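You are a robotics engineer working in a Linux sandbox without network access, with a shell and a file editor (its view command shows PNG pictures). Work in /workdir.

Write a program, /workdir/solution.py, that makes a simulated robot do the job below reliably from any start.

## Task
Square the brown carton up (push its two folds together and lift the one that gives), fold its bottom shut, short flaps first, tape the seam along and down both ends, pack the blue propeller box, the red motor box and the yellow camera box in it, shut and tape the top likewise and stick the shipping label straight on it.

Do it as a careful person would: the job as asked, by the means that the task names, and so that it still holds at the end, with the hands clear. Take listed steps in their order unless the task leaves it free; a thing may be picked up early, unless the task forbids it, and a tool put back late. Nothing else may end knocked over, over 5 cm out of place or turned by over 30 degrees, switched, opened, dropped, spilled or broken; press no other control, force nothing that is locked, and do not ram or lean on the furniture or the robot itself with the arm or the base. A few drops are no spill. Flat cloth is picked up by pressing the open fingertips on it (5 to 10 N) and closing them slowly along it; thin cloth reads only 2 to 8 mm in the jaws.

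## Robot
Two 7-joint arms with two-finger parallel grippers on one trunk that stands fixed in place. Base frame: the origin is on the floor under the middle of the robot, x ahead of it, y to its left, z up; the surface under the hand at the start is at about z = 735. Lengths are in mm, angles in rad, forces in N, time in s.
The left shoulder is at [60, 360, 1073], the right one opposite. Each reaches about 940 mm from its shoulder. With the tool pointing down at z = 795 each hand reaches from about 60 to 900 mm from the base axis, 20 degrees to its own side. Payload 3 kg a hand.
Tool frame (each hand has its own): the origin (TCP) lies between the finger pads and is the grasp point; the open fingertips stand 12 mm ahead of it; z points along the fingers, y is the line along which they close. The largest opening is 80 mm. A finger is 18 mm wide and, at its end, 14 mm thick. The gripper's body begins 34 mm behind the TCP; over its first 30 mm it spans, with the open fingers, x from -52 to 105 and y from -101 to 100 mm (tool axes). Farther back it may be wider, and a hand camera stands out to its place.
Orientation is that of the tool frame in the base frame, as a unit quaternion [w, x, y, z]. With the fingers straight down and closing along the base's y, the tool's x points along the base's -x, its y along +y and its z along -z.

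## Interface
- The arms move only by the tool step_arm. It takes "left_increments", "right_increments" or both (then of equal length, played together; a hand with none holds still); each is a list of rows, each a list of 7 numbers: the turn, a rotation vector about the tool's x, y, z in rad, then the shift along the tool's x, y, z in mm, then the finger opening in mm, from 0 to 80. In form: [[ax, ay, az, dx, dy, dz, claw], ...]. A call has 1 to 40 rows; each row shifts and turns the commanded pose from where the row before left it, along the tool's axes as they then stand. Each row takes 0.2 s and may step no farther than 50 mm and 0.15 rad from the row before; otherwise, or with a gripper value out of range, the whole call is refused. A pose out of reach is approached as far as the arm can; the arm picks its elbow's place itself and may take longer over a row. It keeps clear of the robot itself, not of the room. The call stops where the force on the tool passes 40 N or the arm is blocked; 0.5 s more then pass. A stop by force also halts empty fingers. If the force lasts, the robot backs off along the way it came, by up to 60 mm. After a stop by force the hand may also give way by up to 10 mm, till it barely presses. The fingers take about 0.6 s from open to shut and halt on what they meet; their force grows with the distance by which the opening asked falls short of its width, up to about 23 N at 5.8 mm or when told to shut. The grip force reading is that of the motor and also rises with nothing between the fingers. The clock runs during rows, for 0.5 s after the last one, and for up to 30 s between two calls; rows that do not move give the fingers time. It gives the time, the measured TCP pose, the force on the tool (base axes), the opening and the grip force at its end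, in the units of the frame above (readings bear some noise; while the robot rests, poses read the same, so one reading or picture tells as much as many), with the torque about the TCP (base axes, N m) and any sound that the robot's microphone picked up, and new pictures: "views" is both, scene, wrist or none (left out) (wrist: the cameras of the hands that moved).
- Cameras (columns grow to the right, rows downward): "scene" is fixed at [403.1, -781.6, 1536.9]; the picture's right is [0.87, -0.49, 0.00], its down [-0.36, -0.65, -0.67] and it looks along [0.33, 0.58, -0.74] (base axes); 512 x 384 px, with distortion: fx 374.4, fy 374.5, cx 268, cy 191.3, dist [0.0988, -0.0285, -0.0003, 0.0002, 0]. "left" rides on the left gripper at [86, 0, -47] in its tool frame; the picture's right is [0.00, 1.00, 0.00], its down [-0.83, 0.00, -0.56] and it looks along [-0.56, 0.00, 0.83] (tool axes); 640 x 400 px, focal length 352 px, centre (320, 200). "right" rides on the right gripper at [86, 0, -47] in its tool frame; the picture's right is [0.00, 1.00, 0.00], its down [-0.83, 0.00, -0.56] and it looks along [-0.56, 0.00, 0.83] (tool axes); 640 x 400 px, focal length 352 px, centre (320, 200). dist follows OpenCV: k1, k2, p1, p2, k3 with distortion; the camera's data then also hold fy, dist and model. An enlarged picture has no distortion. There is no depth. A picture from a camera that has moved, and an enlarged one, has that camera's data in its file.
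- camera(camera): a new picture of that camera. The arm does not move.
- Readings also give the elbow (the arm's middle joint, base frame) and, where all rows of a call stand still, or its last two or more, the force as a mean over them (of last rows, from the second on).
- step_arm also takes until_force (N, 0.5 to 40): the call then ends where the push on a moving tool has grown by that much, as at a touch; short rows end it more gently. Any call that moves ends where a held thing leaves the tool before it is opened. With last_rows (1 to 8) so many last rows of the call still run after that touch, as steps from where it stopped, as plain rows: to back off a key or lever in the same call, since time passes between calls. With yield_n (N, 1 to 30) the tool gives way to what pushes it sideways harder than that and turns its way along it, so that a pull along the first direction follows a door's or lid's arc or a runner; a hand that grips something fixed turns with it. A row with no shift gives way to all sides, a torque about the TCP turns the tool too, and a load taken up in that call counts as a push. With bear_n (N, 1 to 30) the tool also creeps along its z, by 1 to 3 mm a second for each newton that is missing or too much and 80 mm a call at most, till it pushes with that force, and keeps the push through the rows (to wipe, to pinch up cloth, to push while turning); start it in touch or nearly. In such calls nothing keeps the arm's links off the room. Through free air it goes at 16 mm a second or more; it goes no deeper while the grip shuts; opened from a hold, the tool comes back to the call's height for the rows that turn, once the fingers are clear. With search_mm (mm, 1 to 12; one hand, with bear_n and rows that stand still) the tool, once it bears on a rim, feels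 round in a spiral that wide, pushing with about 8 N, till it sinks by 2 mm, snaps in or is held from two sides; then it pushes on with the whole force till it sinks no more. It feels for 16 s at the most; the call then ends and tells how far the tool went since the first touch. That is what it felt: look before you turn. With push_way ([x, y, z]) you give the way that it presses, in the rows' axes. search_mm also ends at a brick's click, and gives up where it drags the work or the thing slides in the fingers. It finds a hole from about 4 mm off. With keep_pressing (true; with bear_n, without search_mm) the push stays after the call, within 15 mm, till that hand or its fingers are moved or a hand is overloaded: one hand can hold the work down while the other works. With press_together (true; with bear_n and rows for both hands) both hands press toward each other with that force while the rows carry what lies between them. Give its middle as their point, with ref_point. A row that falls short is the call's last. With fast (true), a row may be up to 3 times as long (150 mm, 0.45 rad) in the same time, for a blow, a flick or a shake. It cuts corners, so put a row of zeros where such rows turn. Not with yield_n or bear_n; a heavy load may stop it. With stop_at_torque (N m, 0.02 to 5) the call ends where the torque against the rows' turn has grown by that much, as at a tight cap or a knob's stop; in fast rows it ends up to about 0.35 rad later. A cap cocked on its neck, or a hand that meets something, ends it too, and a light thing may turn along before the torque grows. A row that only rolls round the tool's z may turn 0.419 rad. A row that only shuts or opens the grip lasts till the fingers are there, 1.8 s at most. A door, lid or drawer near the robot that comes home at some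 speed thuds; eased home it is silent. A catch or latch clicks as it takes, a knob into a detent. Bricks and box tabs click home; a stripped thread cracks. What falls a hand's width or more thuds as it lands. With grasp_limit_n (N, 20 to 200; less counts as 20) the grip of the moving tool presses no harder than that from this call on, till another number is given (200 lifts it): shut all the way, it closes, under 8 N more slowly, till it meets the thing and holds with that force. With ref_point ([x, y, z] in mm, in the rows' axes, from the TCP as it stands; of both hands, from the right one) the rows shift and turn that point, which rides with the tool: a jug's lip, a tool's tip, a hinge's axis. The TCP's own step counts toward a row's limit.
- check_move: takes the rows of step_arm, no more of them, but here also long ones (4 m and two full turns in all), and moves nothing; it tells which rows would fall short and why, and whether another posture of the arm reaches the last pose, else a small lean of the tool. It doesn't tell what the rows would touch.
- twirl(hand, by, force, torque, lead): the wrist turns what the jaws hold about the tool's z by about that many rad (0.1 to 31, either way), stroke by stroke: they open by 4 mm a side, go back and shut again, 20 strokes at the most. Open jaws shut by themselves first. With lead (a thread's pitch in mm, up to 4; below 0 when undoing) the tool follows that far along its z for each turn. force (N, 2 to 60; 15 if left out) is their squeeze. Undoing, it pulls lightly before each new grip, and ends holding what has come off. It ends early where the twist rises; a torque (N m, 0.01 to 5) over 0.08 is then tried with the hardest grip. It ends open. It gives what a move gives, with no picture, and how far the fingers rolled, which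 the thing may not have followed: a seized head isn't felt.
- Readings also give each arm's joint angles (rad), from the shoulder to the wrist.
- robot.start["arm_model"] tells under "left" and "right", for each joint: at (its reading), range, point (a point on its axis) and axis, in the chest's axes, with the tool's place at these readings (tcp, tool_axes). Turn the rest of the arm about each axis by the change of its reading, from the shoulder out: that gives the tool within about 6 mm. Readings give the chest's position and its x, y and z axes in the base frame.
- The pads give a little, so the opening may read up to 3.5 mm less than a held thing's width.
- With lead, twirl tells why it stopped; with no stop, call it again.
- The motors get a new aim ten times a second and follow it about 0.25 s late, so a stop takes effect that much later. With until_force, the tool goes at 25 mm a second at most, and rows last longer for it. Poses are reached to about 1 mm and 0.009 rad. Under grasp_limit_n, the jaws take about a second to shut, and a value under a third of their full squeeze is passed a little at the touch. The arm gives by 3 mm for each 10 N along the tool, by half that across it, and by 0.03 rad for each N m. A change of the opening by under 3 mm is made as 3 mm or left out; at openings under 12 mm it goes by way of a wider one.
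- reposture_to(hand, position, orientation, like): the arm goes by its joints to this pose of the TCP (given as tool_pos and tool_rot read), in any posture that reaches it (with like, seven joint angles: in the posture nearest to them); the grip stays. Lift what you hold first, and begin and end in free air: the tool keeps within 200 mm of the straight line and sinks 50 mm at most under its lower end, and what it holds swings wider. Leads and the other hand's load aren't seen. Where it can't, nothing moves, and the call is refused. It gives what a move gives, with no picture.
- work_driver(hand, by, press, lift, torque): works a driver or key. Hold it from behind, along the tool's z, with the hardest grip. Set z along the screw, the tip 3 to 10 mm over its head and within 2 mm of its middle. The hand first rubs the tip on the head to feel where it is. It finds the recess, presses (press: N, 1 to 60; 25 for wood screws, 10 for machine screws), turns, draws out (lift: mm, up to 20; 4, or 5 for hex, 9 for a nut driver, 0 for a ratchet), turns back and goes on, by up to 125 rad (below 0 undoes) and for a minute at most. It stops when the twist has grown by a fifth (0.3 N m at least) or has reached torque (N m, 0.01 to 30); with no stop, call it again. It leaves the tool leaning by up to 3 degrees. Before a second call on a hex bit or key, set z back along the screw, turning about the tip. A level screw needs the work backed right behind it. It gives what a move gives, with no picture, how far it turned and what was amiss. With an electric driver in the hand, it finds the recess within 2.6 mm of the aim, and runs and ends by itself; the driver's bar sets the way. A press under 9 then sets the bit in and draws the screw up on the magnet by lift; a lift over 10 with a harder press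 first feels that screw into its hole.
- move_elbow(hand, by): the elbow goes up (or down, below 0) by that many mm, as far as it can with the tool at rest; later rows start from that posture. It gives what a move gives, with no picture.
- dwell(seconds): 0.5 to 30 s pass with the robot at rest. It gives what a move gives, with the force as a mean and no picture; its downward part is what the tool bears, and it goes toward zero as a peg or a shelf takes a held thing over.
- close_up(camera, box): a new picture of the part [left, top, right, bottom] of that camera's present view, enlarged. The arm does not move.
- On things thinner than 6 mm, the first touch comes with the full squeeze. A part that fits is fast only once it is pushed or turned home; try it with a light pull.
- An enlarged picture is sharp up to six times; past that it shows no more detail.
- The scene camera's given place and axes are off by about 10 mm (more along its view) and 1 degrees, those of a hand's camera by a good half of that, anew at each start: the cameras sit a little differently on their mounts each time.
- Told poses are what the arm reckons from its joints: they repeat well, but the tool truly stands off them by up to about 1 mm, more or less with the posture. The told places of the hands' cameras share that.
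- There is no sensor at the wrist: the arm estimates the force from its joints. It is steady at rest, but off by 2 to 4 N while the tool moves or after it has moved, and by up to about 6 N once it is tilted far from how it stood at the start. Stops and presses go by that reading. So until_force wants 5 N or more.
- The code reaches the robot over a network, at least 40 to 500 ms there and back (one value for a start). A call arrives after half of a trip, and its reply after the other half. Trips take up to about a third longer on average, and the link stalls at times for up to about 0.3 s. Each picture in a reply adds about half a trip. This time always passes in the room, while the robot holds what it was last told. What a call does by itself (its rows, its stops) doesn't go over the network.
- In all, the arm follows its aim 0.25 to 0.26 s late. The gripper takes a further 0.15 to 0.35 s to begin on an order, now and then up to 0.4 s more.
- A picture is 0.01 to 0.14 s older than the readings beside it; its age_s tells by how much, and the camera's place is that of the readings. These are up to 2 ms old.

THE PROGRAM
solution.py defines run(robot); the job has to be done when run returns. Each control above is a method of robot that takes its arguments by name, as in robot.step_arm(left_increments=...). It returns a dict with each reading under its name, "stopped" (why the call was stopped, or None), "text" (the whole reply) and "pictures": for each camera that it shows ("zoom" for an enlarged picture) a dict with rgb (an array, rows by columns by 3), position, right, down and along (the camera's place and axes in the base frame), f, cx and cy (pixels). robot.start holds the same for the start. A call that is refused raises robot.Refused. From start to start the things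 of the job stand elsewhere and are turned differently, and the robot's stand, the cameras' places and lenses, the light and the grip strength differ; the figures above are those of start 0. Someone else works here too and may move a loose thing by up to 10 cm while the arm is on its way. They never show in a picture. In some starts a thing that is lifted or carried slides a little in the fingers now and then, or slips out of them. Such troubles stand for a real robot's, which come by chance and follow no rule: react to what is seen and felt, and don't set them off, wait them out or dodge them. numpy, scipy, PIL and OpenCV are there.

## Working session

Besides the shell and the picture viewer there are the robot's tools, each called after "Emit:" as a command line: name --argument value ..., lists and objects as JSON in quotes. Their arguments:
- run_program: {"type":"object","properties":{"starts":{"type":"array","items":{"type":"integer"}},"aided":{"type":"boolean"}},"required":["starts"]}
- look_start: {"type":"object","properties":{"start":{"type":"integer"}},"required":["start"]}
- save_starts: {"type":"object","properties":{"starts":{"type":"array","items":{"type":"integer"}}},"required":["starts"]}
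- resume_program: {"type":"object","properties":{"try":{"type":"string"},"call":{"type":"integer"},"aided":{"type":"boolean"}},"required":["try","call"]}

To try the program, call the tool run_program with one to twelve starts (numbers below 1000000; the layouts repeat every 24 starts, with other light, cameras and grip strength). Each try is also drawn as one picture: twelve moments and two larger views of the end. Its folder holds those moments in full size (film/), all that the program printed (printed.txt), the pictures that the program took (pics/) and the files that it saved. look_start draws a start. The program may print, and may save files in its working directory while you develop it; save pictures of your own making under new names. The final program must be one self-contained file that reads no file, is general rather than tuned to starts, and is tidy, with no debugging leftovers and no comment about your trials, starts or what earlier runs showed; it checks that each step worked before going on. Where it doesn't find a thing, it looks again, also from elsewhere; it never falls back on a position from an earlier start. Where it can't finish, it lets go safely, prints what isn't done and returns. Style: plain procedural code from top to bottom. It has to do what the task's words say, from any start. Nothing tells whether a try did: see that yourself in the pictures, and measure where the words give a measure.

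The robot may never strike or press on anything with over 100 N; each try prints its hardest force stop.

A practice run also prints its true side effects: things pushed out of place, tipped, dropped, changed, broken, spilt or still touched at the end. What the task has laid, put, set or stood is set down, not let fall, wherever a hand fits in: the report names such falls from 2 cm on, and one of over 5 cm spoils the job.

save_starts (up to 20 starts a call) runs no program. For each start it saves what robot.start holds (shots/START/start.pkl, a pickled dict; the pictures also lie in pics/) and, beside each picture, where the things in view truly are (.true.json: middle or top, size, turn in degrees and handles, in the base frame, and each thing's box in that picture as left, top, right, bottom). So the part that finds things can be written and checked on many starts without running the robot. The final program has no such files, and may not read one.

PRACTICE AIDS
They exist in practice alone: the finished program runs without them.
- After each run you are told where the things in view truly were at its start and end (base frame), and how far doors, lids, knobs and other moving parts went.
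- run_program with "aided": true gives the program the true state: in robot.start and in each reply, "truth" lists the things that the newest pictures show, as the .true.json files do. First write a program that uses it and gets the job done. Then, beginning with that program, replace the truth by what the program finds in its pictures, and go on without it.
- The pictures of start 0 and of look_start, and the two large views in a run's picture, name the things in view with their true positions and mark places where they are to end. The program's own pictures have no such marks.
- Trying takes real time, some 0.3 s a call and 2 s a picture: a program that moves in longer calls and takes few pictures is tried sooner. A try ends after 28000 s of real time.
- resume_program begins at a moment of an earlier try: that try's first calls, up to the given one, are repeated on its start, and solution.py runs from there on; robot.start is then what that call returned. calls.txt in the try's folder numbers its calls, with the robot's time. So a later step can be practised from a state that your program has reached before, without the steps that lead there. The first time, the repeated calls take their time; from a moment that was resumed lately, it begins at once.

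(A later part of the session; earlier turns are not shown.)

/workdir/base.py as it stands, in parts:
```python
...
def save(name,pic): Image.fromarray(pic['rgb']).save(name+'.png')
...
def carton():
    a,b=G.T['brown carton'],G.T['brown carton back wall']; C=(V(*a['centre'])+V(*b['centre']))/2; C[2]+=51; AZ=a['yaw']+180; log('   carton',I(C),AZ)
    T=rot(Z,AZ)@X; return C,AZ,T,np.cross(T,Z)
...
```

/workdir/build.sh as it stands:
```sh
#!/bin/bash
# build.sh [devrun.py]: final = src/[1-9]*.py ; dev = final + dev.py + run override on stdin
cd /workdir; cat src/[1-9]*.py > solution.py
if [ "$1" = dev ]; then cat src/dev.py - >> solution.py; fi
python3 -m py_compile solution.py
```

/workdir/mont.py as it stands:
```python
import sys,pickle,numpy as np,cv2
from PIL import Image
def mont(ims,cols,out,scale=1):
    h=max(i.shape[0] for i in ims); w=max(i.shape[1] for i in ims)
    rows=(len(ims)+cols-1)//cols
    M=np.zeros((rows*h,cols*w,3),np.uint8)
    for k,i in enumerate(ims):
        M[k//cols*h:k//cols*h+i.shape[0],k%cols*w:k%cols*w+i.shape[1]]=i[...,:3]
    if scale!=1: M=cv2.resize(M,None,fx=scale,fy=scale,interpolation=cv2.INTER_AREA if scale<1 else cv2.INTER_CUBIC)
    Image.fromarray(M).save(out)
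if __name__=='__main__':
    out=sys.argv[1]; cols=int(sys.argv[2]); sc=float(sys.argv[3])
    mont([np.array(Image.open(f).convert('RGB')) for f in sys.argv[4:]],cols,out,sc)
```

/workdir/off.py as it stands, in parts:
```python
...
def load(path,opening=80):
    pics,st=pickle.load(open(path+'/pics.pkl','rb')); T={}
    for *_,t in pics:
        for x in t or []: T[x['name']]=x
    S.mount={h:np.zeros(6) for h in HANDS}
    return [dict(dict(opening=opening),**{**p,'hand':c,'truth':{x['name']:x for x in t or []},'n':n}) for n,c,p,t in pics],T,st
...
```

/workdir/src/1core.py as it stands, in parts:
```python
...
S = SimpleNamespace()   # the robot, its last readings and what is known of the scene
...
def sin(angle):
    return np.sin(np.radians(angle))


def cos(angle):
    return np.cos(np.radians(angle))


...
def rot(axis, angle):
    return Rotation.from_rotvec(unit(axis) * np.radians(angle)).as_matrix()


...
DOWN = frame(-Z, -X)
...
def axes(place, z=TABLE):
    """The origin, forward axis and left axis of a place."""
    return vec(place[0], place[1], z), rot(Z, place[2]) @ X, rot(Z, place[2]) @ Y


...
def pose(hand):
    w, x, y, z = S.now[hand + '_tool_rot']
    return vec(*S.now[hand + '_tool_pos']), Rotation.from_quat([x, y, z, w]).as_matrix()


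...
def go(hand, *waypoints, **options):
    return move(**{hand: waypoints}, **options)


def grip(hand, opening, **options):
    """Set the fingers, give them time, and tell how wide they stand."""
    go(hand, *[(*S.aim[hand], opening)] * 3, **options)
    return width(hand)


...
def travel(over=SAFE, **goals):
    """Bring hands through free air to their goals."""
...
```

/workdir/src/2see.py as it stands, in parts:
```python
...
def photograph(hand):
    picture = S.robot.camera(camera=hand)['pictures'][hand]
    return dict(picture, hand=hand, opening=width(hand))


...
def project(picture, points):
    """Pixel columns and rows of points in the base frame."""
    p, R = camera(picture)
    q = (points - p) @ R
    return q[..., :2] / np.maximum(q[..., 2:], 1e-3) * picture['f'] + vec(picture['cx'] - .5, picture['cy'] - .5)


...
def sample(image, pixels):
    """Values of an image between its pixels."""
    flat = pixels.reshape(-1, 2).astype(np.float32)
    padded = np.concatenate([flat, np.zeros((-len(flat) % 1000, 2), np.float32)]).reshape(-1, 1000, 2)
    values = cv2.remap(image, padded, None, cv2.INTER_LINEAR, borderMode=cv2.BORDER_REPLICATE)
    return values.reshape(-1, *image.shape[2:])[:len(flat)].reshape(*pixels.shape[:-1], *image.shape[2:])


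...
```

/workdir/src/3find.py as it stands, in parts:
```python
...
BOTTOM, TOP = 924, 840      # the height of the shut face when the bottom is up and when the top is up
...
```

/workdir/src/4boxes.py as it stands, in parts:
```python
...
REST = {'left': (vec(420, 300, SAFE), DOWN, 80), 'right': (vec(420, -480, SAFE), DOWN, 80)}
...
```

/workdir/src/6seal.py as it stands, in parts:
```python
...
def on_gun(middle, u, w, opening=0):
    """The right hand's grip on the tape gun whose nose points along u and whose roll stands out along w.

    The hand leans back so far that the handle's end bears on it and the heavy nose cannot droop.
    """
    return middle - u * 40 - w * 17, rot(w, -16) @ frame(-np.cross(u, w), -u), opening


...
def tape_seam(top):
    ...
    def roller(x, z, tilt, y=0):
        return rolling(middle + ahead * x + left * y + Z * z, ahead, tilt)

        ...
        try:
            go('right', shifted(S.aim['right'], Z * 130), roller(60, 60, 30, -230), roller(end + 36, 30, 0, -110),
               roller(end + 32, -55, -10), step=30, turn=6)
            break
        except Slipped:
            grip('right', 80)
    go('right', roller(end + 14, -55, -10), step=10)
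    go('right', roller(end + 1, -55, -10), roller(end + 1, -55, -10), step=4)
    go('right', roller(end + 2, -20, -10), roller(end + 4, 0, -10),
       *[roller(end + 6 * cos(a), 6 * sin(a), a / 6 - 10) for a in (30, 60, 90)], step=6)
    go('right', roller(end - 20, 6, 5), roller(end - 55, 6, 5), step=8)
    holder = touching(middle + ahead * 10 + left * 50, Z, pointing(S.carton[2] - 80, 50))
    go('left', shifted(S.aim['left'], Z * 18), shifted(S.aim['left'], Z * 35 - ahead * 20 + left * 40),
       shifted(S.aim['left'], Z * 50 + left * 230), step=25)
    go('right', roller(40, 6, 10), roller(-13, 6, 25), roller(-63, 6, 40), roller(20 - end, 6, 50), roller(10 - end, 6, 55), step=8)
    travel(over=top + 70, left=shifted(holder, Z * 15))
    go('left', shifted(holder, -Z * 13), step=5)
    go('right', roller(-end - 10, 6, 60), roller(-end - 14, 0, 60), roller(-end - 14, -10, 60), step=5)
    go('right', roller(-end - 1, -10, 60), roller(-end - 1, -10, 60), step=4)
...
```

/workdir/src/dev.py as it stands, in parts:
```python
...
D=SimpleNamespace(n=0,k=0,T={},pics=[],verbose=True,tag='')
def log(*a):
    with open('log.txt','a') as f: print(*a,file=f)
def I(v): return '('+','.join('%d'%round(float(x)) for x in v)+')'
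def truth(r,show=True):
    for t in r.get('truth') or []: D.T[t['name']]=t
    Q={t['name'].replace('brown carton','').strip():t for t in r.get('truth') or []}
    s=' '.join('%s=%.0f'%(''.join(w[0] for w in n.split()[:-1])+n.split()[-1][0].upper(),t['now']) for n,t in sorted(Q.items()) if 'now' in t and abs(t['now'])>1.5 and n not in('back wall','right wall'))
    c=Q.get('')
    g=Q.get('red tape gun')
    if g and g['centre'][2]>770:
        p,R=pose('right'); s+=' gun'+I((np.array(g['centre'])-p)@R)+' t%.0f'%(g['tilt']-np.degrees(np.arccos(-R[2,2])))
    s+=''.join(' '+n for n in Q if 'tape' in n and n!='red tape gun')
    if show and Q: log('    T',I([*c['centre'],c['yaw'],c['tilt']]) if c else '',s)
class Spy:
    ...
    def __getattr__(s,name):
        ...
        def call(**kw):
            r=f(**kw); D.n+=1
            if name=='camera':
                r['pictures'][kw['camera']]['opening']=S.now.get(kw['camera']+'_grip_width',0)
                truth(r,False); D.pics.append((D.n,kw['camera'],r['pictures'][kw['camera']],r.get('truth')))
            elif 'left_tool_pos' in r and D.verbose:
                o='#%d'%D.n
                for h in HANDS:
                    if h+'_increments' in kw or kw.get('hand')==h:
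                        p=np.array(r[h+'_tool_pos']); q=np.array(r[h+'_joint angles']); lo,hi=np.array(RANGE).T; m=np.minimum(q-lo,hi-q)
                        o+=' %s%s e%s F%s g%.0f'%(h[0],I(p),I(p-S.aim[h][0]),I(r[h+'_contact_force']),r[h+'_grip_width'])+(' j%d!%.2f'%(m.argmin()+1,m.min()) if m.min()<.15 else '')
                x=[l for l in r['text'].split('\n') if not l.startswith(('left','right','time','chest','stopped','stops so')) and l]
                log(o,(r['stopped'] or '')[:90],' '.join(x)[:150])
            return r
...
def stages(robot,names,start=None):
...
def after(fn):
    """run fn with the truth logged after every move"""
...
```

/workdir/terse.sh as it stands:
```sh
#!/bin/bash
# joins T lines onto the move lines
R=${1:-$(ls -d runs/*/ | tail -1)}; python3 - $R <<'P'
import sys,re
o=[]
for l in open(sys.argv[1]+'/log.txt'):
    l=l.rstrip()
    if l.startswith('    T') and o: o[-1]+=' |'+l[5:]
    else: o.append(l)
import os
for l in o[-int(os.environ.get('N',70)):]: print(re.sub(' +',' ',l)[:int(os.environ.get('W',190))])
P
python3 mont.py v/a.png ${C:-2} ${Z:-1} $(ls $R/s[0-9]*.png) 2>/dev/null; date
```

```bash
cd /workdir && W=190 ./terse.sh 2>/dev/null | sed 's/bbF=90 fbF=90 lbF=92 lW=88 rbF=90//'
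```

```text
#107 r(503,-484,1001) e(-1,0,2) F(1,-2,1) g80 | (606,-216,871,-4,90) 
#109 r(505,-484,999) e(1,1,0) F(0,-2,1) g80 | (606,-216,871,-4,90) 
#112 r(632,-505,914) e(1,1,0) F(1,-2,2) g60 | (606,-216,871,-4,90) bbF=90 fbF=90 lbF=92 lW=88
#115 r(505,-484,1000) e(0,0,1) F(0,-1,3) g80 | (606,-216,871,-4,90) 
#118 r(631,-507,809) e(0,0,0) F(1,-1,2) g60 | (606,-216,871,-4,90) bbF=90 fbF=90 lbF=92 lW=88
#120 r(631,-506,765) e(0,0,1) F(0,-2,4) g60 | (606,-215,871,-4,90) bbF=90 fbF=90 lbF=92 lW=88
#122 r(632,-506,765) e(0,0,1) F(1,-2,6) g22 | (606,-215,871,-4,90) bbF=90 fbF=90 lbF=92 lW=88
#124 r(632,-506,804) e(0,0,0) F(1,-1,-4) g22 | (606,-216,871,-4,90) bbF=90 fbF=90 lbF=92 lW=88 gun(-38,17,13) t-15
#126 r(834,-148,1043) e(1,0,1) F(1,-2,-5) g22 | (606,-216,871,-4,90)  gun(-37,16,16) t19
#128 r(815,-146,1043) e(0,1,1) F(0,-3,-4) g22 | (606,-216,871,-4,90)  gun(-38,17,15) t19
#130 r(804,-146,1044) e(2,0,2) F(5,-2,-4) g23 | (606,-216,871,-4,90)  gun(-37,18,15) t19
#132 r(756,-141,1115) e(1,1,1) F(4,-2,-2) g22 heard: rip | (606,-216,871,-4,90)  gun(-37,18,14) t18
#134 r(700,-137,1119) e(0,0,5) F(2,-3,4) g28 | (606,-216,871,-4,90)  gun(-35,27,14) t17
#136 l(555,105,978) e(-1,0,1) F(1,-1,1) g30 | (606,-215,871,-4,90) bbF=90 fbF=89 lbF=92 lW=88 rbF=91 gun(-35,28,14) t17
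#138 r(402,-112,1074) e(30,-2,12) F(1,-2,0) g23 heard: rip, rip, rip, rip, rip, rip
#139 r(373,-109,1061) e(1,1,0) F(0,-2,-1) g23 j4!0.07 heard: rip | (606,-215,871,-4,90)  gun(-39,19,14) t9
#141 l(627,-74,954) e(0,-1,0) F(2,0,2) g0 | (606,-215,871,-4,90)  gun(-39,19,14) t9
#143 l(627,-74,939) e(0,-1,13) F(-4,2,28) g0 | (606,-216,871,-4,90)  gun(-39,19,13) t9
#145 r(338,-107,1033) e(1,0,-1) F(1,-2,-4) g22 j4!0.00 | (606,-216,871,-4,90)  gun(-41,16,13) t9
#147 r(349,-107,1034) e(-1,1,0) F(-4,-1,-4) g23 j4!0.03 | (607,-216,871,-4,90)  gun(-42,14,13) t9
#149 r(350,-108,983) e(0,1,-1) F(-2,-3,-4) g24 j4!0.03 | (607,-216,871,-4,90)  gun(-43,13,14) t9
#151 r(376,-110,1011) e(1,1,0) F(0,-2,-4) g24 j4!0.11 | (607,-216,871,-4,90)  gun(-43,12,14) t12
#153 r(390,-110,1022) e(-1,1,0) F(-6,-2,-1) g24 | (607,-216,871,-4,90)  gun(-43,13,13) t13
#155 r(398,-110,1027) e(-2,2,1) F(-8,0,0) g24 | (608,-216,871,-4,90)  gun(-43,13,13) t13
#157 r(406,-111,1033) e(-2,2,3) F(-12,0,4) g24 | (609,-216,871,-4,90)  gun(-43,12,12) t14
#159 r(414,-111,1038) e(-3,2,4) F(-15,0,9) g25 | (609,-216,871,-4,90)  gun(-43,12,12) t13
#161 l(620,3,1031) e(0,0,0) F(1,0,2) g0 r(473,-368,1158) e(1,1,0) F(1,-2,-5) g24 heard: snap | (608,-214,871,-4,90) bbF=90 fbF=90 lbF=92 lW=88 gun(-43,13,13) t14
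 snap s01 | (608,-214,871,-4,90) bbF=90 fbF=90 lbF=92 lW=88 gun(-43,13,13) t14
#164 r(633,-506,786) e(2,0,2) F(2,0,-2) g22
#165 r(634,-506,766) e(2,1,1) F(3,-3,0) g22
#166 r(633,-506,766) e(2,0,1) F(1,-1,2) g60
#167 r(632,-506,895) e(1,1,0) F(1,-1,0) g60 | (608,-214,871,-4,90) bbF=90 fbF=90 lbF=92 lW=88 rbF=91
 carton est [ 614.1 -130.2 -4.8] q0.81 true front ([608.0, -214.0, 871.0], -4.0) back [626.0, -41.0, 871.0]
== put_gun_back call 168 t=392
 red tape gun {'centre': [675.0, -483.0, 764.0], 'yaw': 7.0, 'tilt': 0}
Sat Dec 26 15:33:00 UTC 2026
```

```bash
cd /workdir && python3 mont.py v/a.png 2 1.2 runs/056_start19/s01.png $(ls runs/056_start19/film/* | tail -1); ls runs/056_start19/film; sed -n '/^def run/,$p' runs/027_start8/solution.py | head -50; grep -v '^    T' runs/027_start8/log.txt | cut -c1-170 | head -30
```

```text
00_280s.png
01_288s.png
02_297s.png
03_307s.png
04_321s.png
05_329s.png
06_348s.png
07_355s.png
08_365s.png
09_372s.png
10_375s.png
11_393s.png
def run(robot):
    init(robot); G.claw={'left':30,'right':0}
    C=V(652,-102,923.75); AZ=163; T=rot(Z,AZ)@X; L=np.cross(T,Z)
    G.cmd['left']=(V(571,-77,928),frame(-Z,T))
    E=C-T*123.3
    def g(P,tau,**kw): move(right=[gun(P,T,tau)],step=6,**kw); log('      tq',G.s['right_torque'],'LF',G.s['left_contact_force']); said()
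    for d in(14,10,6,2): g(E-T*d-Z*55,-10)
    tr()
    for z in(40,20,0): g(E-T*4-Z*z,-10)
    for a in(30,60,90): g(E+6*(-T*np.cos(np.radians(a))+Z*np.sin(np.radians(a))),-10+a/6)
    snap(cam='left')
    for d in(20,50,80): g(E+T*d+Z*6,10)
    snap(cam='left'); snap([720,-130,930],150)
#1 r (845,-161,1042) e (0,-1,1) F (1,0,-3) g22 
      tq [0.11, 0.16, 0.51] LF [-1.1, 1.1, 14.9]
#2 r (841,-160,1042) e (0,0,1) F (3,0,-3) g22 
      tq [-0.02, -0.16, 0.48] LF [-1.2, 1.0, 14.8]
#3 r (837,-159,1042) e (1,-2,2) F (6,-3,-4) g22 
      tq [-0.07, -0.63, 0.48] LF [-1.5, 1.1, 15.1]
#4 r (834,-157,1042) e (2,-2,2) F (7,-3,-3) g22 
      tq [-0.16, -0.93, 0.37] LF [-1.1, 1.1, 14.5]
#6 r (835,-158,1057) e (1,-2,1) F (5,-1,-6) g22 
      tq [-0.01, -0.79, 0.18] LF [-1.1, 1.1, 14.7]
   said ['heard: rip']
#7 r (835,-158,1077) e (1,-2,1) F (5,-2,-6) g22 
      tq [-0.19, -0.75, 0.08] LF [-1.6, 1.3, 15.2]
   said ['heard: rip']
#8 r (835,-158,1097) e (1,-2,1) F (4,-2,-4) g22 
      tq [-0.03, -0.62, 0.19] LF [-1.4, 1.0, 15.0]
   said ['heard: rip']
#9 r (822,-154,1105) e (0,0,2) F (3,-1,-1) g22 
      tq [0.05, -0.04, 0.44] LF [-0.2, 0.4, 13.6]
   said ['heard: rip']
#10 r (805,-149,1110) e (0,-1,1) F (5,0,-2) g22 
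      tq [0.01, -0.47, 0.5] LF [-0.9, 0.4, 14.5]
#11 r (787,-143,1113) e (1,-1,3) F (6,-2,0) g22 
      tq [0.07, -0.54, 0.48] LF [-0.8, 0.4, 14.2]
   snap s01
#13 r (752,-133,1114) e (-1,2,6) F (2,0,6) g22 
      tq [-0.07, 0.07, 0.38] LF [-0.1, 0.1, 14.2]
#14 r (724,-124,1114) e (-1,1,6) F (4,-1,8) g22 
      tq [0.1, 0.03, 0.54] LF [-0.3, 0.0, 14.5]
   said ['heard: rip']
```

View /workdir/runs/056_start19/film.png

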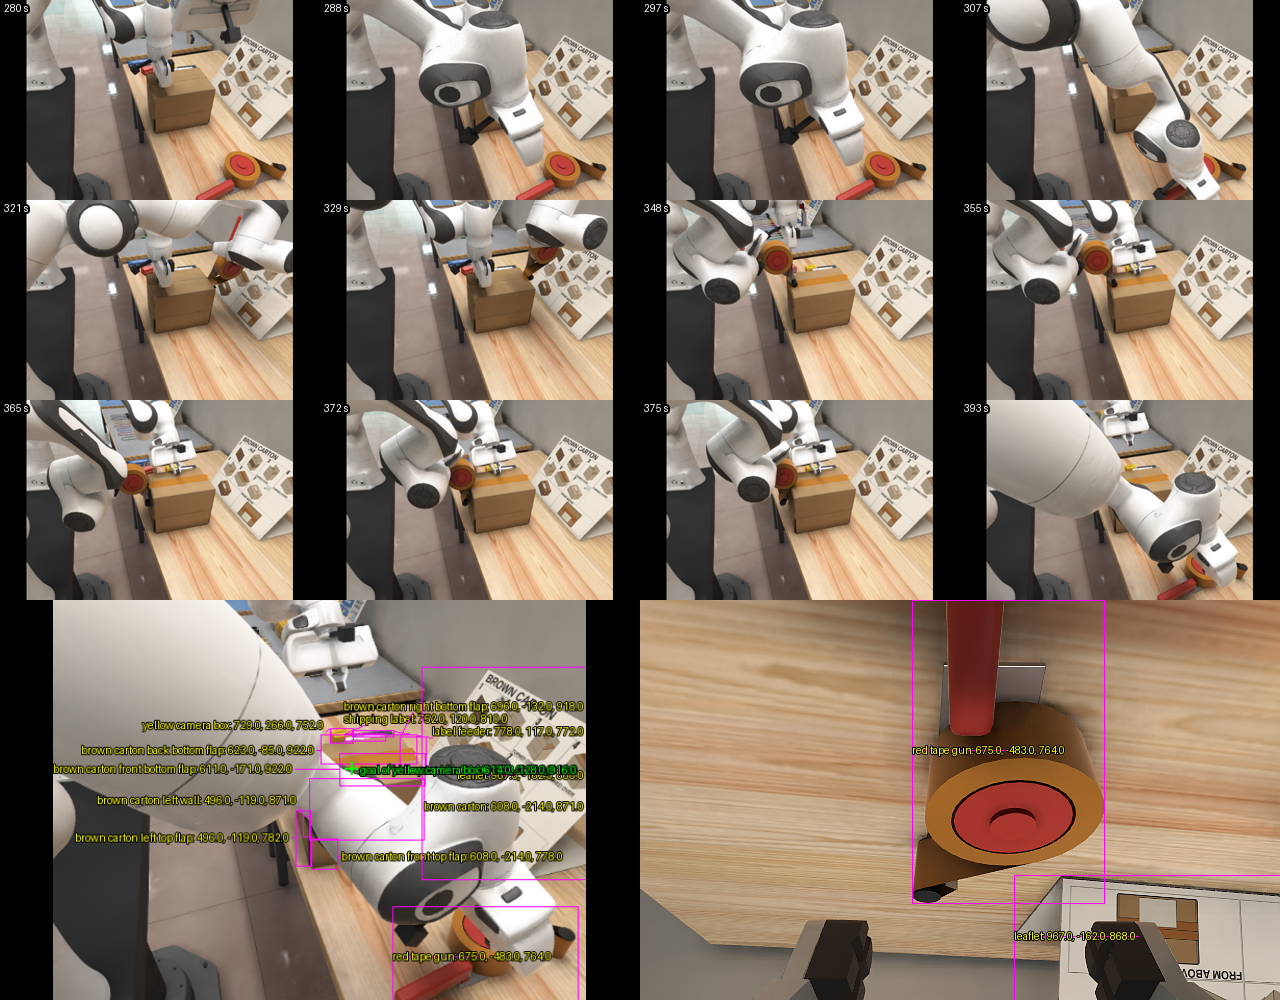

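```bash
cd /workdir
cat >> src/dev.py <<'E'
def ends(top):
    """montage of the carton's far end, top and near end, rectified"""
    m,a,l=axes(S.carton,top); v=D.verbose; D.verbose=False; out=[]
    def rect(pic,o,ex,ey,w,h):
        g=o+np.arange(-w,w,.7)[None,:,None]*ex+np.arange(-h,h,.7)[:,None,None]*ey
        return sample(pic['rgb'],project(pic,g))
    travel(over=top+140,left=REST['left'],right=(m+a*195-l*150+Z*110,rot(Z,S.carton[2]+130)@rot(Y,-12)@DOWN,80))
    p=photograph('right'); out.append(rect(p,m+a*123.3-Z*35,l,-Z,70,50)); out.append(rect(p,m+a*60,l,a,70,70))
    travel(over=top+140,right=(m-a*135-l*60+Z*150,rot(Z,S.carton[2]+20)@rot(Y,-12)@DOWN,80))
    q=photograph('right'); out.append(rect(q,m-a*60,l,a,70,70)); out.append(rect(q,m-a*123.3-Z*35,-l,-Z,70,50))
    H=max(o.shape[0] for o in out); D.k+=1
    Image.fromarray(np.hstack([np.pad(o,((0,H-o.shape[0]),(0,4),(0,0))) for o in out])).save('s%02d.png'%D.k); D.verbose=v
E
./build.sh dev <<'E'
def run(robot): stages(robot,[lambda:log('gf',grip('right',0),S.now['right_grip_force'],grip('left',0),S.now['left_grip_force']),lambda:ends(BOTTOM)],'/workdir/runs/056_start19/mark_put_gun_back.pkl')
E
```

```text
(no output)
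```

Emit:
resume_program --try "056_start19" --call 168

```text
start 19: the program ran to its end; ended at 409 s after 7 calls; force stops 0; side effects: none; picture: runs/057_start19/film.png
truly, at the start (base frame, mm): brown carton middle [684.0, -137.0, 737.0], turned -121.0 degrees; blue propeller box middle [490.0, 69.0, 750.0], turned 89.0 degrees; brown carton inside top [646.0, -114.0, 823.0], turned -121.0 degrees; red motor box middle [598.0, 295.0, 752.0], turned -165.0 degrees; yellow camera box middle [572.0, 103.0, 752.0], turned -160.0 degrees; shipping label middle [752.0, 120.0, 810.0], turned -97.0 degrees; brown carton back bottom flap middle [515.0, -233.0, 747.0], turned to 0.0 degrees (shut 90.0, open 0.0); brown carton right bottom flap middle [500.0, -265.0, 740.0], turned to -0.0 degrees (shut 90.0, open 0.0); brown carton back wall middle [596.0, -282.0, 747.0], turned to 178.0 degrees (shut 90.0, open 0.0); label feeder middle [778.0, 117.0, 772.0], turned -97.0 degrees; brown carton right wall middle [577.0, -312.0, 740.0], turned to 2.0 degrees (shut 90.0, open 0.0); brown carton front bottom flap middle [604.0, -88.0, 737.0], turned to 0.0 degrees (shut 90.0, open 0.0); brown carton left bottom flap middle [625.0, -60.0, 744.0], turned to 0.0 degrees (shut 90.0, open 0.0); brown carton left wall middle [702.0, -107.0, 744.0], turned to 2.0 degrees (shut 90.0, open 0.0); brown carton back top flap middle [676.0, -331.0, 747.0], turned to 0.0 degrees (shut 90.0, open 0.0); brown carton right top flap middle [654.0, -359.0, 740.0], turned to -0.0 degrees (shut 90.0, open 0.0)
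truly, at the end (base frame, mm): brown carton middle [602.0, -219.0, 871.0], turned -3.0 degrees; blue propeller box middle [564.0, 403.0, 750.0], turned 180.0 degrees; red motor box middle [598.0, 295.0, 752.0], turned -165.0 degrees; yellow camera box middle [729.0, 266.0, 752.0], turned -180.0 degrees; shipping label middle [752.0, 120.0, 810.0], turned -97.0 degrees; brown carton left bottom flap middle [532.0, -129.0, 916.0], turned to 92.5 degrees (shut 90.0, open 0.0); brown carton front bottom flap middle [604.0, -186.0, 950.0], turned to 49.5 degrees (shut 90.0, open 0.0); brown carton left wall middle [489.0, -125.0, 871.0], turned to 87.7 degrees (shut 90.0, open 0.0); brown carton back bottom flap middle [617.0, -81.0, 948.0], turned to 53.5 degrees (shut 90.0, open 0.0); brown carton right bottom flap middle [690.0, -136.0, 915.0], turned to 94.7 degrees (shut 90.0, open 0.0); brown carton back wall middle [619.0, -46.0, 871.0], turned to 92.3 degrees (shut 90.0, open 0.0); brown carton left top flap middle [489.0, -125.0, 782.0], turned to 0.0 degrees (shut 90.0, open 0.0); brown carton front top flap middle [602.0, -218.0, 778.0], turned to 1.0 degrees (shut 90.0, open 0.0); brown carton right wall middle [733.0, -140.0, 871.0], turned to 87.7 degrees (shut 90.0, open 0.0); brown carton back top flap middle [619.0, -46.0, 778.0], turned to 0.4 degrees (shut 90.0, open 0.0); brown carton right top flap middle [732.0, -140.0, 782.0], turned to -0.0 degrees (shut 90.0, open 0.0)
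truly, parts that move: brown carton back bottom flap turns from 90 (shut) to 0 (open) degrees: 0 at the start, 0 to 90.5 on the way, 53.5 at the end; brown carton right bottom flap turns from 90 (shut) to 0 (open) degrees: -0 at the start, -0 to 97.1 on the way, 94.7 at the end; brown carton back wall turns from 90 (shut) to 0 (open) degrees: 178 at the start, 92.2 to 178 on the way, 92.3 at the end; brown carton right wall turns from 90 (shut) to 0 (open) degrees: 2 at the start, 2 to 87.8 on the way, 87.7 at the end; brown carton front bottom flap turns from 90 (shut) to 0 (open) degrees: 0 at the start, 0 to 90.3 on the way, 49.5 at the end; brown carton left bottom flap turns from 90 (shut) to 0 (open) degrees: 0 at the start, 0 to 92.5 on the way, 92.5 at the end; brown carton left wall turns from 90 (shut) to 0 (open) degrees: 2 at the start, 2 to 87.8 on the way, 87.7 at the end; brown carton back top flap turns from 90 (shut) to 0 (open) degrees: 0 at the start, 0 to 0.4 on the way, 0.4 at the end
```

```bash
cd /workdir && C=1 Z=1.5 ./terse.sh 2>/dev/null
```

```text
#169 r(632,-506,895) e(1,1,0) F(1,0,1) g0
#170 l(620,3,1031) e(-1,0,0) F(1,2,2) g0
gf 0.0 15.8 0.0 15.9
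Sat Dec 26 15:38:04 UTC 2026
```

View /workdir/v/a.png

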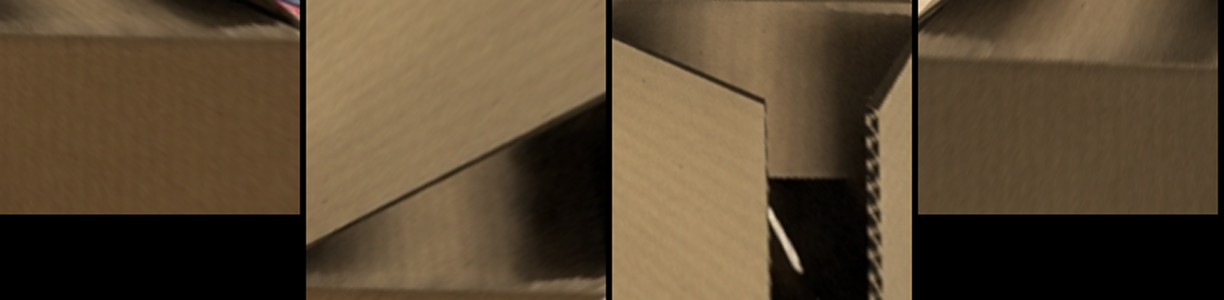

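```bash
cd /workdir && python3 - <<'E'
p='src/6seal.py'; s=open(p).read()
s=s.replace("rot(w, -16) @","rot(w, -18.5) @")
s=s.replace('''    go('right', roller(end + 2, -20, -10), roller(end + 4, 0, -10),
       *[roller(end + 6 * cos(a), 6 * sin(a), a / 6 - 10) for a in (30, 60, 90)], step=6)
    go('right', roller(end - 20, 6, 5), roller(end - 55, 6, 5), step=8)''','''    go('right', roller(end + 1, -20, -10), roller(end + 1, 0, -10), step=5)
    go('right', roller(end - 1, 12, -8), roller(end - 6, 12, -4), roller(end - 7, 7, 0), step=4)
    go('right', roller(end - 20, 7, 5), roller(end - 55, 7, 5), step=6)''')
open(p,'w').write(s)
p='src/dev.py'; s=open(p).read()
s=s.replace("""+(' j%d!%.2f'""","""+(' M%.2f gf%.0f'%(np.array(r[h+'_torque'])@pose(h)[1][:,2],r[h+'_grip_force']) if 19<r[h+'_grip_width']<33 and h=='right' else '')+(' j%d!%.2f'""")
s=s.replace("""    if show and Q: log('    T',I([*c['centre'],c['yaw'],c['tilt']]) if c else '',s)""","""    w=([I([*c['centre'],c['yaw'],c['tilt']])] if c else [])+s.split(); old=getattr(D,'w',set())
    if show and Q: log('    T',*[x for x in w if x not in old]); D.w=set(w)""")
open(p,'w').write(s)
E
./build.sh dev <<'E'
def run(robot): stages(robot,[lambda:after(tape_bottom),'put_gun_back',lambda:ends(BOTTOM)],'/workdir/runs/054_start19/mark_shut_bottom.pkl')
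E
```

```text
(no output)
```

Emit:
resume_program --try "054_start19" --call 106 --aided true

```text
start 19: the program ran to its end; ended at 411 s after 68 calls; force stops 0; side effects: none; picture: runs/058_start19/film.png
truly, at the start (base frame, mm): brown carton middle [684.0, -137.0, 737.0], turned -121.0 degrees; blue propeller box middle [490.0, 69.0, 750.0], turned 89.0 degrees; brown carton inside top [646.0, -114.0, 823.0], turned -121.0 degrees; red motor box middle [598.0, 295.0, 752.0], turned -165.0 degrees; yellow camera box middle [572.0, 103.0, 752.0], turned -160.0 degrees; shipping label middle [752.0, 120.0, 810.0], turned -97.0 degrees; brown carton back bottom flap middle [515.0, -233.0, 747.0], turned to 0.0 degrees (shut 90.0, open 0.0); brown carton right bottom flap middle [500.0, -265.0, 740.0], turned to -0.0 degrees (shut 90.0, open 0.0); brown carton back wall middle [596.0, -282.0, 747.0], turned to 178.0 degrees (shut 90.0, open 0.0); label feeder middle [778.0, 117.0, 772.0], turned -97.0 degrees; brown carton right wall middle [577.0, -312.0, 740.0], turned to 2.0 degrees (shut 90.0, open 0.0); brown carton front bottom flap middle [604.0, -88.0, 737.0], turned to 0.0 degrees (shut 90.0, open 0.0); brown carton left bottom flap middle [625.0, -60.0, 744.0], turned to 0.0 degrees (shut 90.0, open 0.0); brown carton left wall middle [702.0, -107.0, 744.0], turned to 2.0 degrees (shut 90.0, open 0.0); brown carton back top flap middle [676.0, -331.0, 747.0], turned to 0.0 degrees (shut 90.0, open 0.0); brown carton right top flap middle [654.0, -359.0, 740.0], turned to -0.0 degrees (shut 90.0, open 0.0)
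truly, at the end (base frame, mm): brown carton middle [607.0, -215.0, 871.0], turned -4.0 degrees; blue propeller box middle [564.0, 403.0, 750.0], turned 180.0 degrees; brown carton inside top [614.0, -128.0, 916.0], turned -4.0 degrees; red motor box middle [598.0, 295.0, 752.0], turned -165.0 degrees; yellow camera box middle [729.0, 266.0, 752.0], turned -180.0 degrees; shipping label middle [752.0, 120.0, 810.0], turned -97.0 degrees; brown carton left bottom flap middle [538.0, -124.0, 916.0], turned to 92.5 degrees (shut 90.0, open 0.0); brown carton front bottom flap middle [610.0, -171.0, 922.0], turned to 90.1 degrees (shut 90.0, open 0.0); brown carton left wall middle [495.0, -119.0, 871.0], turned to 87.7 degrees (shut 90.0, open 0.0); brown carton back bottom flap middle [623.0, -85.0, 922.0], turned to 90.3 degrees (shut 90.0, open 0.0); brown carton right bottom flap middle [695.0, -132.0, 918.0], turned to 90.1 degrees (shut 90.0, open 0.0); brown carton back wall middle [626.0, -42.0, 871.0], turned to 92.3 degrees (shut 90.0, open 0.0); brown carton left top flap middle [495.0, -119.0, 782.0], turned to 0.0 degrees (shut 90.0, open 0.0); brown carton front top flap middle [607.0, -214.0, 778.0], turned to 0.3 degrees (shut 90.0, open 0.0); brown carton right top flap middle [738.0, -137.0, 782.0], turned to -0.0 degrees (shut 90.0, open 0.0)
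truly, parts that move: brown carton back bottom flap turns from 90 (shut) to 0 (open) degrees: 0 at the start, 0 to 90.3 on the way, 90.3 at the end; brown carton right bottom flap turns from 90 (shut) to 0 (open) degrees: -0 at the start, -0 to 90.1 on the way, 90.1 at the end; brown carton back wall turns from 90 (shut) to 0 (open) degrees: 178 at the start, 92.3 to 178 on the way, 92.3 at the end; brown carton right wall turns from 90 (shut) to 0 (open) degrees: 2 at the start, 2 to 87.7 on the way, 87.7 at the end; brown carton front bottom flap turns from 90 (shut) to 0 (open) degrees: 0 at the start, 0 to 90.3 on the way, 90.1 at the end; brown carton left bottom flap turns from 90 (shut) to 0 (open) degrees: 0 at the start, 0 to 92.5 on the way, 92.5 at the end; brown carton left wall turns from 90 (shut) to 0 (open) degrees: 2 at the start, 2 to 87.7 on the way, 87.7 at the end; brown carton back top flap turns from 90 (shut) to 0 (open) degrees: 0 at the start, 0 to 0 on the way, 0 at the end
```

```bash
cd /workdir && C=1 Z=1.5 ./terse.sh 2>/dev/null
```

```text
#107 r(504,-484,1001) e(-1,0,2) F(1,-2,1) g80 | (606,-216,871,-4,90) bbF=90 fbF=90 lbF=92 lW=88 rbF=90
#109 r(504,-485,999) e(0,0,0) F(0,-2,1) g80 |
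#112 r(631,-506,914) e(0,0,0) F(2,-2,1) g60 |
#115 r(505,-485,1000) e(0,0,1) F(2,0,2) g80 | rbF=90
#118 r(632,-506,809) e(1,0,0) F(1,-2,2) g60 |
#120 r(632,-506,764) e(1,1,0) F(1,0,3) g60 |
#122 r(632,-506,765) e(1,1,1) F(2,-1,4) g22 M0.13 gf20 |
#124 r(632,-507,804) e(1,0,0) F(2,-1,-2) g22 M0.12 gf20 | gun(-38,18,13) t-18
#126 r(834,-148,1044) e(1,0,2) F(-1,-3,-5) g22 M0.22 gf20 | rbF=90 gun(-38,16,15) t19
#128 r(816,-147,1044) e(1,0,2) F(1,-2,-5) g22 M0.24 gf20 | gun(-37,18,14) t18
#130 r(805,-146,1044) e(2,0,2) F(6,-2,-5) g23 M-0.37 gf20 | gun(-36,18,14)
#132 r(804,-147,1100) e(2,-1,3) F(3,-2,-7) g23 M-0.27 gf20 | gun(-37,19,15)
#134 r(764,-143,1117) e(0,-1,5) F(2,-3,2) g22 M0.32 gf20 heard: rip | (606,-215,871,-4,90) gun(-38,17,14)
#136 r(700,-138,1120) e(1,-1,5) F(3,-2,4) g22 M0.18 gf21 heard: rip | gun(-38,18,14)
#138 l(556,106,977) e(-1,1,0) F(1,0,1) g30 | (607,-215,871,-4,90) gun(-37,18,15)
#140 r(403,-113,1076) e(30,-3,15) F(1,-4,2) g22 M-0.43 gf20 heard: rip, rip, rip, rip, rip, rip
#141 r(374,-110,1063) e(1,0,2) F(0,-3,2) g22 M-0.21 gf20 j4!0.07 heard: rip | gun(-38,18,14) t10
#143 l(627,-73,954) e(0,0,0) F(0,2,2) g0 |
#145 l(627,-74,939) e(0,-1,13) F(-5,2,28) g0 | (606,-216,871,-4,90) gun(-38,18,15)
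#147 r(338,-107,1035) e(1,0,1) F(1,-2,-4) g22 M0.39 gf19 j4!0.00 | (607,-215,871,-4,90) gun(-38,18,14) t9
#149 r(350,-107,1035) e(0,1,1) F(-3,-2,-3) g23 M0.58 gf20 j4!0.03 | gun(-40,14,14) t10
#151 r(351,-107,985) e(0,1,2) F(-2,-3,-2) g24 M0.67 gf20 j4!0.02 |
#153 r(376,-110,1012) e(1,1,2) F(1,-3,-5) g24 M0.27 gf20 j4!0.11 | t12
#155 r(391,-111,1023) e(0,0,2) F(1,-2,-4) g24 M0.33 gf19 | t13
#157 r(398,-111,1029) e(-1,1,3) F(-4,-1,-3) g23 M0.47 gf20 | gun(-40,14,13) t14
#159 r(407,-112,1034) e(-1,1,4) F(-8,-3,1) g24 M0.64 gf20 | gun(-40,13,14) t15
#161 r(414,-112,1039) e(-2,2,5) F(-8,-1,4) g24 M0.64 gf20 | (608,-215,871,-4,90) gun(-41,13,14)
#163 l(620,3,1031) e(0,0,0) F(1,1,2) g0 r(472,-369,1160) e(0,0,2) F(0,0,-5) g23 M0.35 gf20 heard: snap | (607,-215,871,-4,90) gun(-41,15,13) t16
#165 r(630,-506,785) e(-1,1,1) F(1,-1,-4) g22 M0.41 gf20
#166 r(630,-506,766) e(-1,1,1) F(1,0,-4) g22 M-0.19 gf20
#167 r(631,-506,766) e(-1,1,1) F(2,-1,-1) g60
#168 r(630,-507,896) e(-1,0,1) F(2,-1,-1) g60 |
 carton est [ 614.1 -130.2 -4.8] q0.80 true front ([607.0, -215.0, 871.0], -4.0) back [626.0, -42.0, 871.0]
== put_gun_back call 169 t=397
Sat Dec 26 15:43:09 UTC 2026
```

View /workdir/v/a.png

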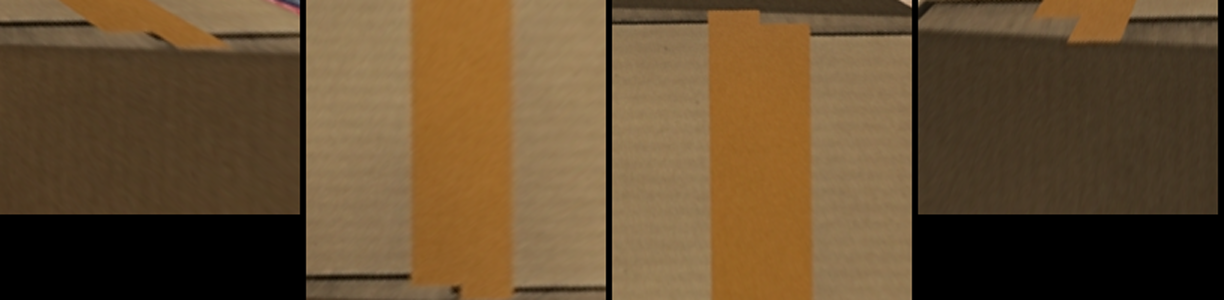

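```bash
cd /workdir && grep -l grasp_limit runs/*/solution.py | head; grep -ho "grip_force[^,]*" runs/0[01]*/printed.txt 2>/dev/null | sort | uniq -c | sort -rn | head; grep -n "gf\| 44" runs/011*/log.txt | head -5; ls runs | tr '\n' ' '
cat > solution.py <<'E'
import numpy as np
def run(robot):
    o=[]
    for kw in ({},{'grasp_limit_n':60},{'grasp_limit_n':200}):
        r=robot.step_arm(right_increments=[[0,0,0,0,0,0,0]]*8,left_increments=[[0,0,0,0,0,0,0]]*8,**kw)
        o.append((r['left_grip_force'],r['right_grip_force']))
        r=robot.step_arm(right_increments=[[0,0,0,0,0,0,30]]*3,left_increments=[[0,0,0,0,0,0,30]]*3)
    print(o)
E
```

```text
4:#3 right grip 21.8 44.1 [-0.4, 0.9, 0.7] [-0.15, 0.11, 0.1]
7:#5 t9 right to [ 681. -508.  824.] err [-0.8 -0.2 -0.4] [-0.3  0.6  0. ] F [0.3, 0.5, -5.7] g 21.8 44.1 
60:#13 t19 right to [ 761. -150.  930.] err [ 0.2 -0.4 15.1] [0.2 0.  0.1] F [0.1, 0.8, -3.0] g 21.8 44.2 stopped in row 1 (right hand):  changed by as much as was asked; the commanded 
67:#17 t22 right to [ 737. -150.  941.] err [0.4 0.7 4. ] [ 0.  -0.5 -0. ] F [1.7, 0.7, 4.7] g 21.8 44.3 
75:#21 t26 right to [ 687. -150.  941.] err [1.1 0.1 3.9] [ 0.  -0.5 -0. ] F [2.5, 1.3, 6.0] g 21.8 44.0 
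002_start1 004_start8 005_start8 006_start8 007_start8 008_start8 009_start8 010_start8 011_start8 012_start8 013_start8 014_start8 015_start8 016_start8 017_start8 018_start8 019_start8 020_start8 021_start8 022_start8 023_start8 024_start8 025_start8 026_start8 027_start8 028_start8 029_start8 030_start8 031_start8 032_start8 033_start8 034_start8 035_start8 036_start12 036_start19 036_start20 036_start5 037_start19 038_start19 039_start19 040_start19 041_start19 042_start19 043_start19 044_start19 045_start19 046_start19 047_start19 048_start19 049_start19 050_start19 051_start19 052_start19 053_start19 054_start19 055_start19 056_start19 057_start19 058_start19 
```

```bash
cd /workdir && python3 - <<'E'
import pickle,re
for n in (0,8,19):
    d=pickle.load(open(f'shots/{n}/start.pkl','rb')); print(n,[k for k in d if k not in('pictures',)], d['text'][-300:] if n==8 else '')
E
grep -ho "gf[0-9]*\|g [0-9.]* [0-9.]*" runs/0[01]*/log.txt | sort | uniq -c | sort -rn | head -20; cat runs/002_start1/printed.txt | head -20
```

```text
0 ['stopped', 'text', 'time_s', 'left_tool_pos', 'left_tool_rot', 'left_contact_force', 'left_torque', 'left_grip_width', 'left_grip_force', 'left_joint angles', 'left_elbow', 'right_tool_pos', 'right_tool_rot', 'right_contact_force', 'right_torque', 'right_grip_width', 'right_grip_force', 'right_joint angles', 'right_elbow', 'chest position', 'chest axes', 'arm_model'] 
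8 ['stopped', 'text', 'time_s', 'left_tool_pos', 'left_tool_rot', 'left_contact_force', 'left_torque', 'left_grip_width', 'left_grip_force', 'left_joint angles', 'left_elbow', 'right_tool_pos', 'right_tool_rot', 'right_contact_force', 'right_torque', 'right_grip_width', 'right_grip_force', 'right_joint angles', 'right_elbow', 'chest position', 'chest axes', 'arm_model'] e: [0.0, 0.0, 0.0]
right_torque: [0.0, 0.0, 0.0]
right_grip_width: 79.9
right_grip_force: 0.0
right_joint angles: [0.267, 0.213, 0.07, 1.918, -0.017, 1.011, 0.344]
right_elbow: [199.9, -315.9, 1365.2]
chest position: [0.1, -0.2, 1073.0]
chest axes: [[1.0, 0.0, 0.0], [0.0, 1.0, 0.0], [0.0, 0.0, 1.0]]
19 ['stopped', 'text', 'time_s', 'left_tool_pos', 'left_tool_rot', 'left_contact_force', 'left_torque', 'left_grip_width', 'left_grip_force', 'left_joint angles', 'left_elbow', 'right_tool_pos', 'right_tool_rot', 'right_contact_force', 'right_torque', 'right_grip_width', 'right_grip_force', 'right_joint angles', 'right_elbow', 'chest position', 'chest axes', 'arm_model'] 
     51 g 50.0 0.0
     44 g 50.0 0.1
     38 g 79.9 0.0
     33 g 79.9 0.1
     13 g 21.8 44.1
     11 g 50.0 0.2
     11 g 21.8 44.0
      8 g 50.1 0.4
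      8 g 21.8 43.9
      7 g 50.1 0.3
      7 g 49.6 0.1
      6 g 79.9 0.2
      6 g 21.8 44.4
      6 g 21.8 44.2
      5 g 50.1 0.2
      5 g 50.1 0.1
      5 g 21.8 44.3
      5 g 21.8 43.8
      4 g 60.3 0.1
      4 g 60.1 0.1cat: runs/002_start1/printed.txt: No such file or directory
```

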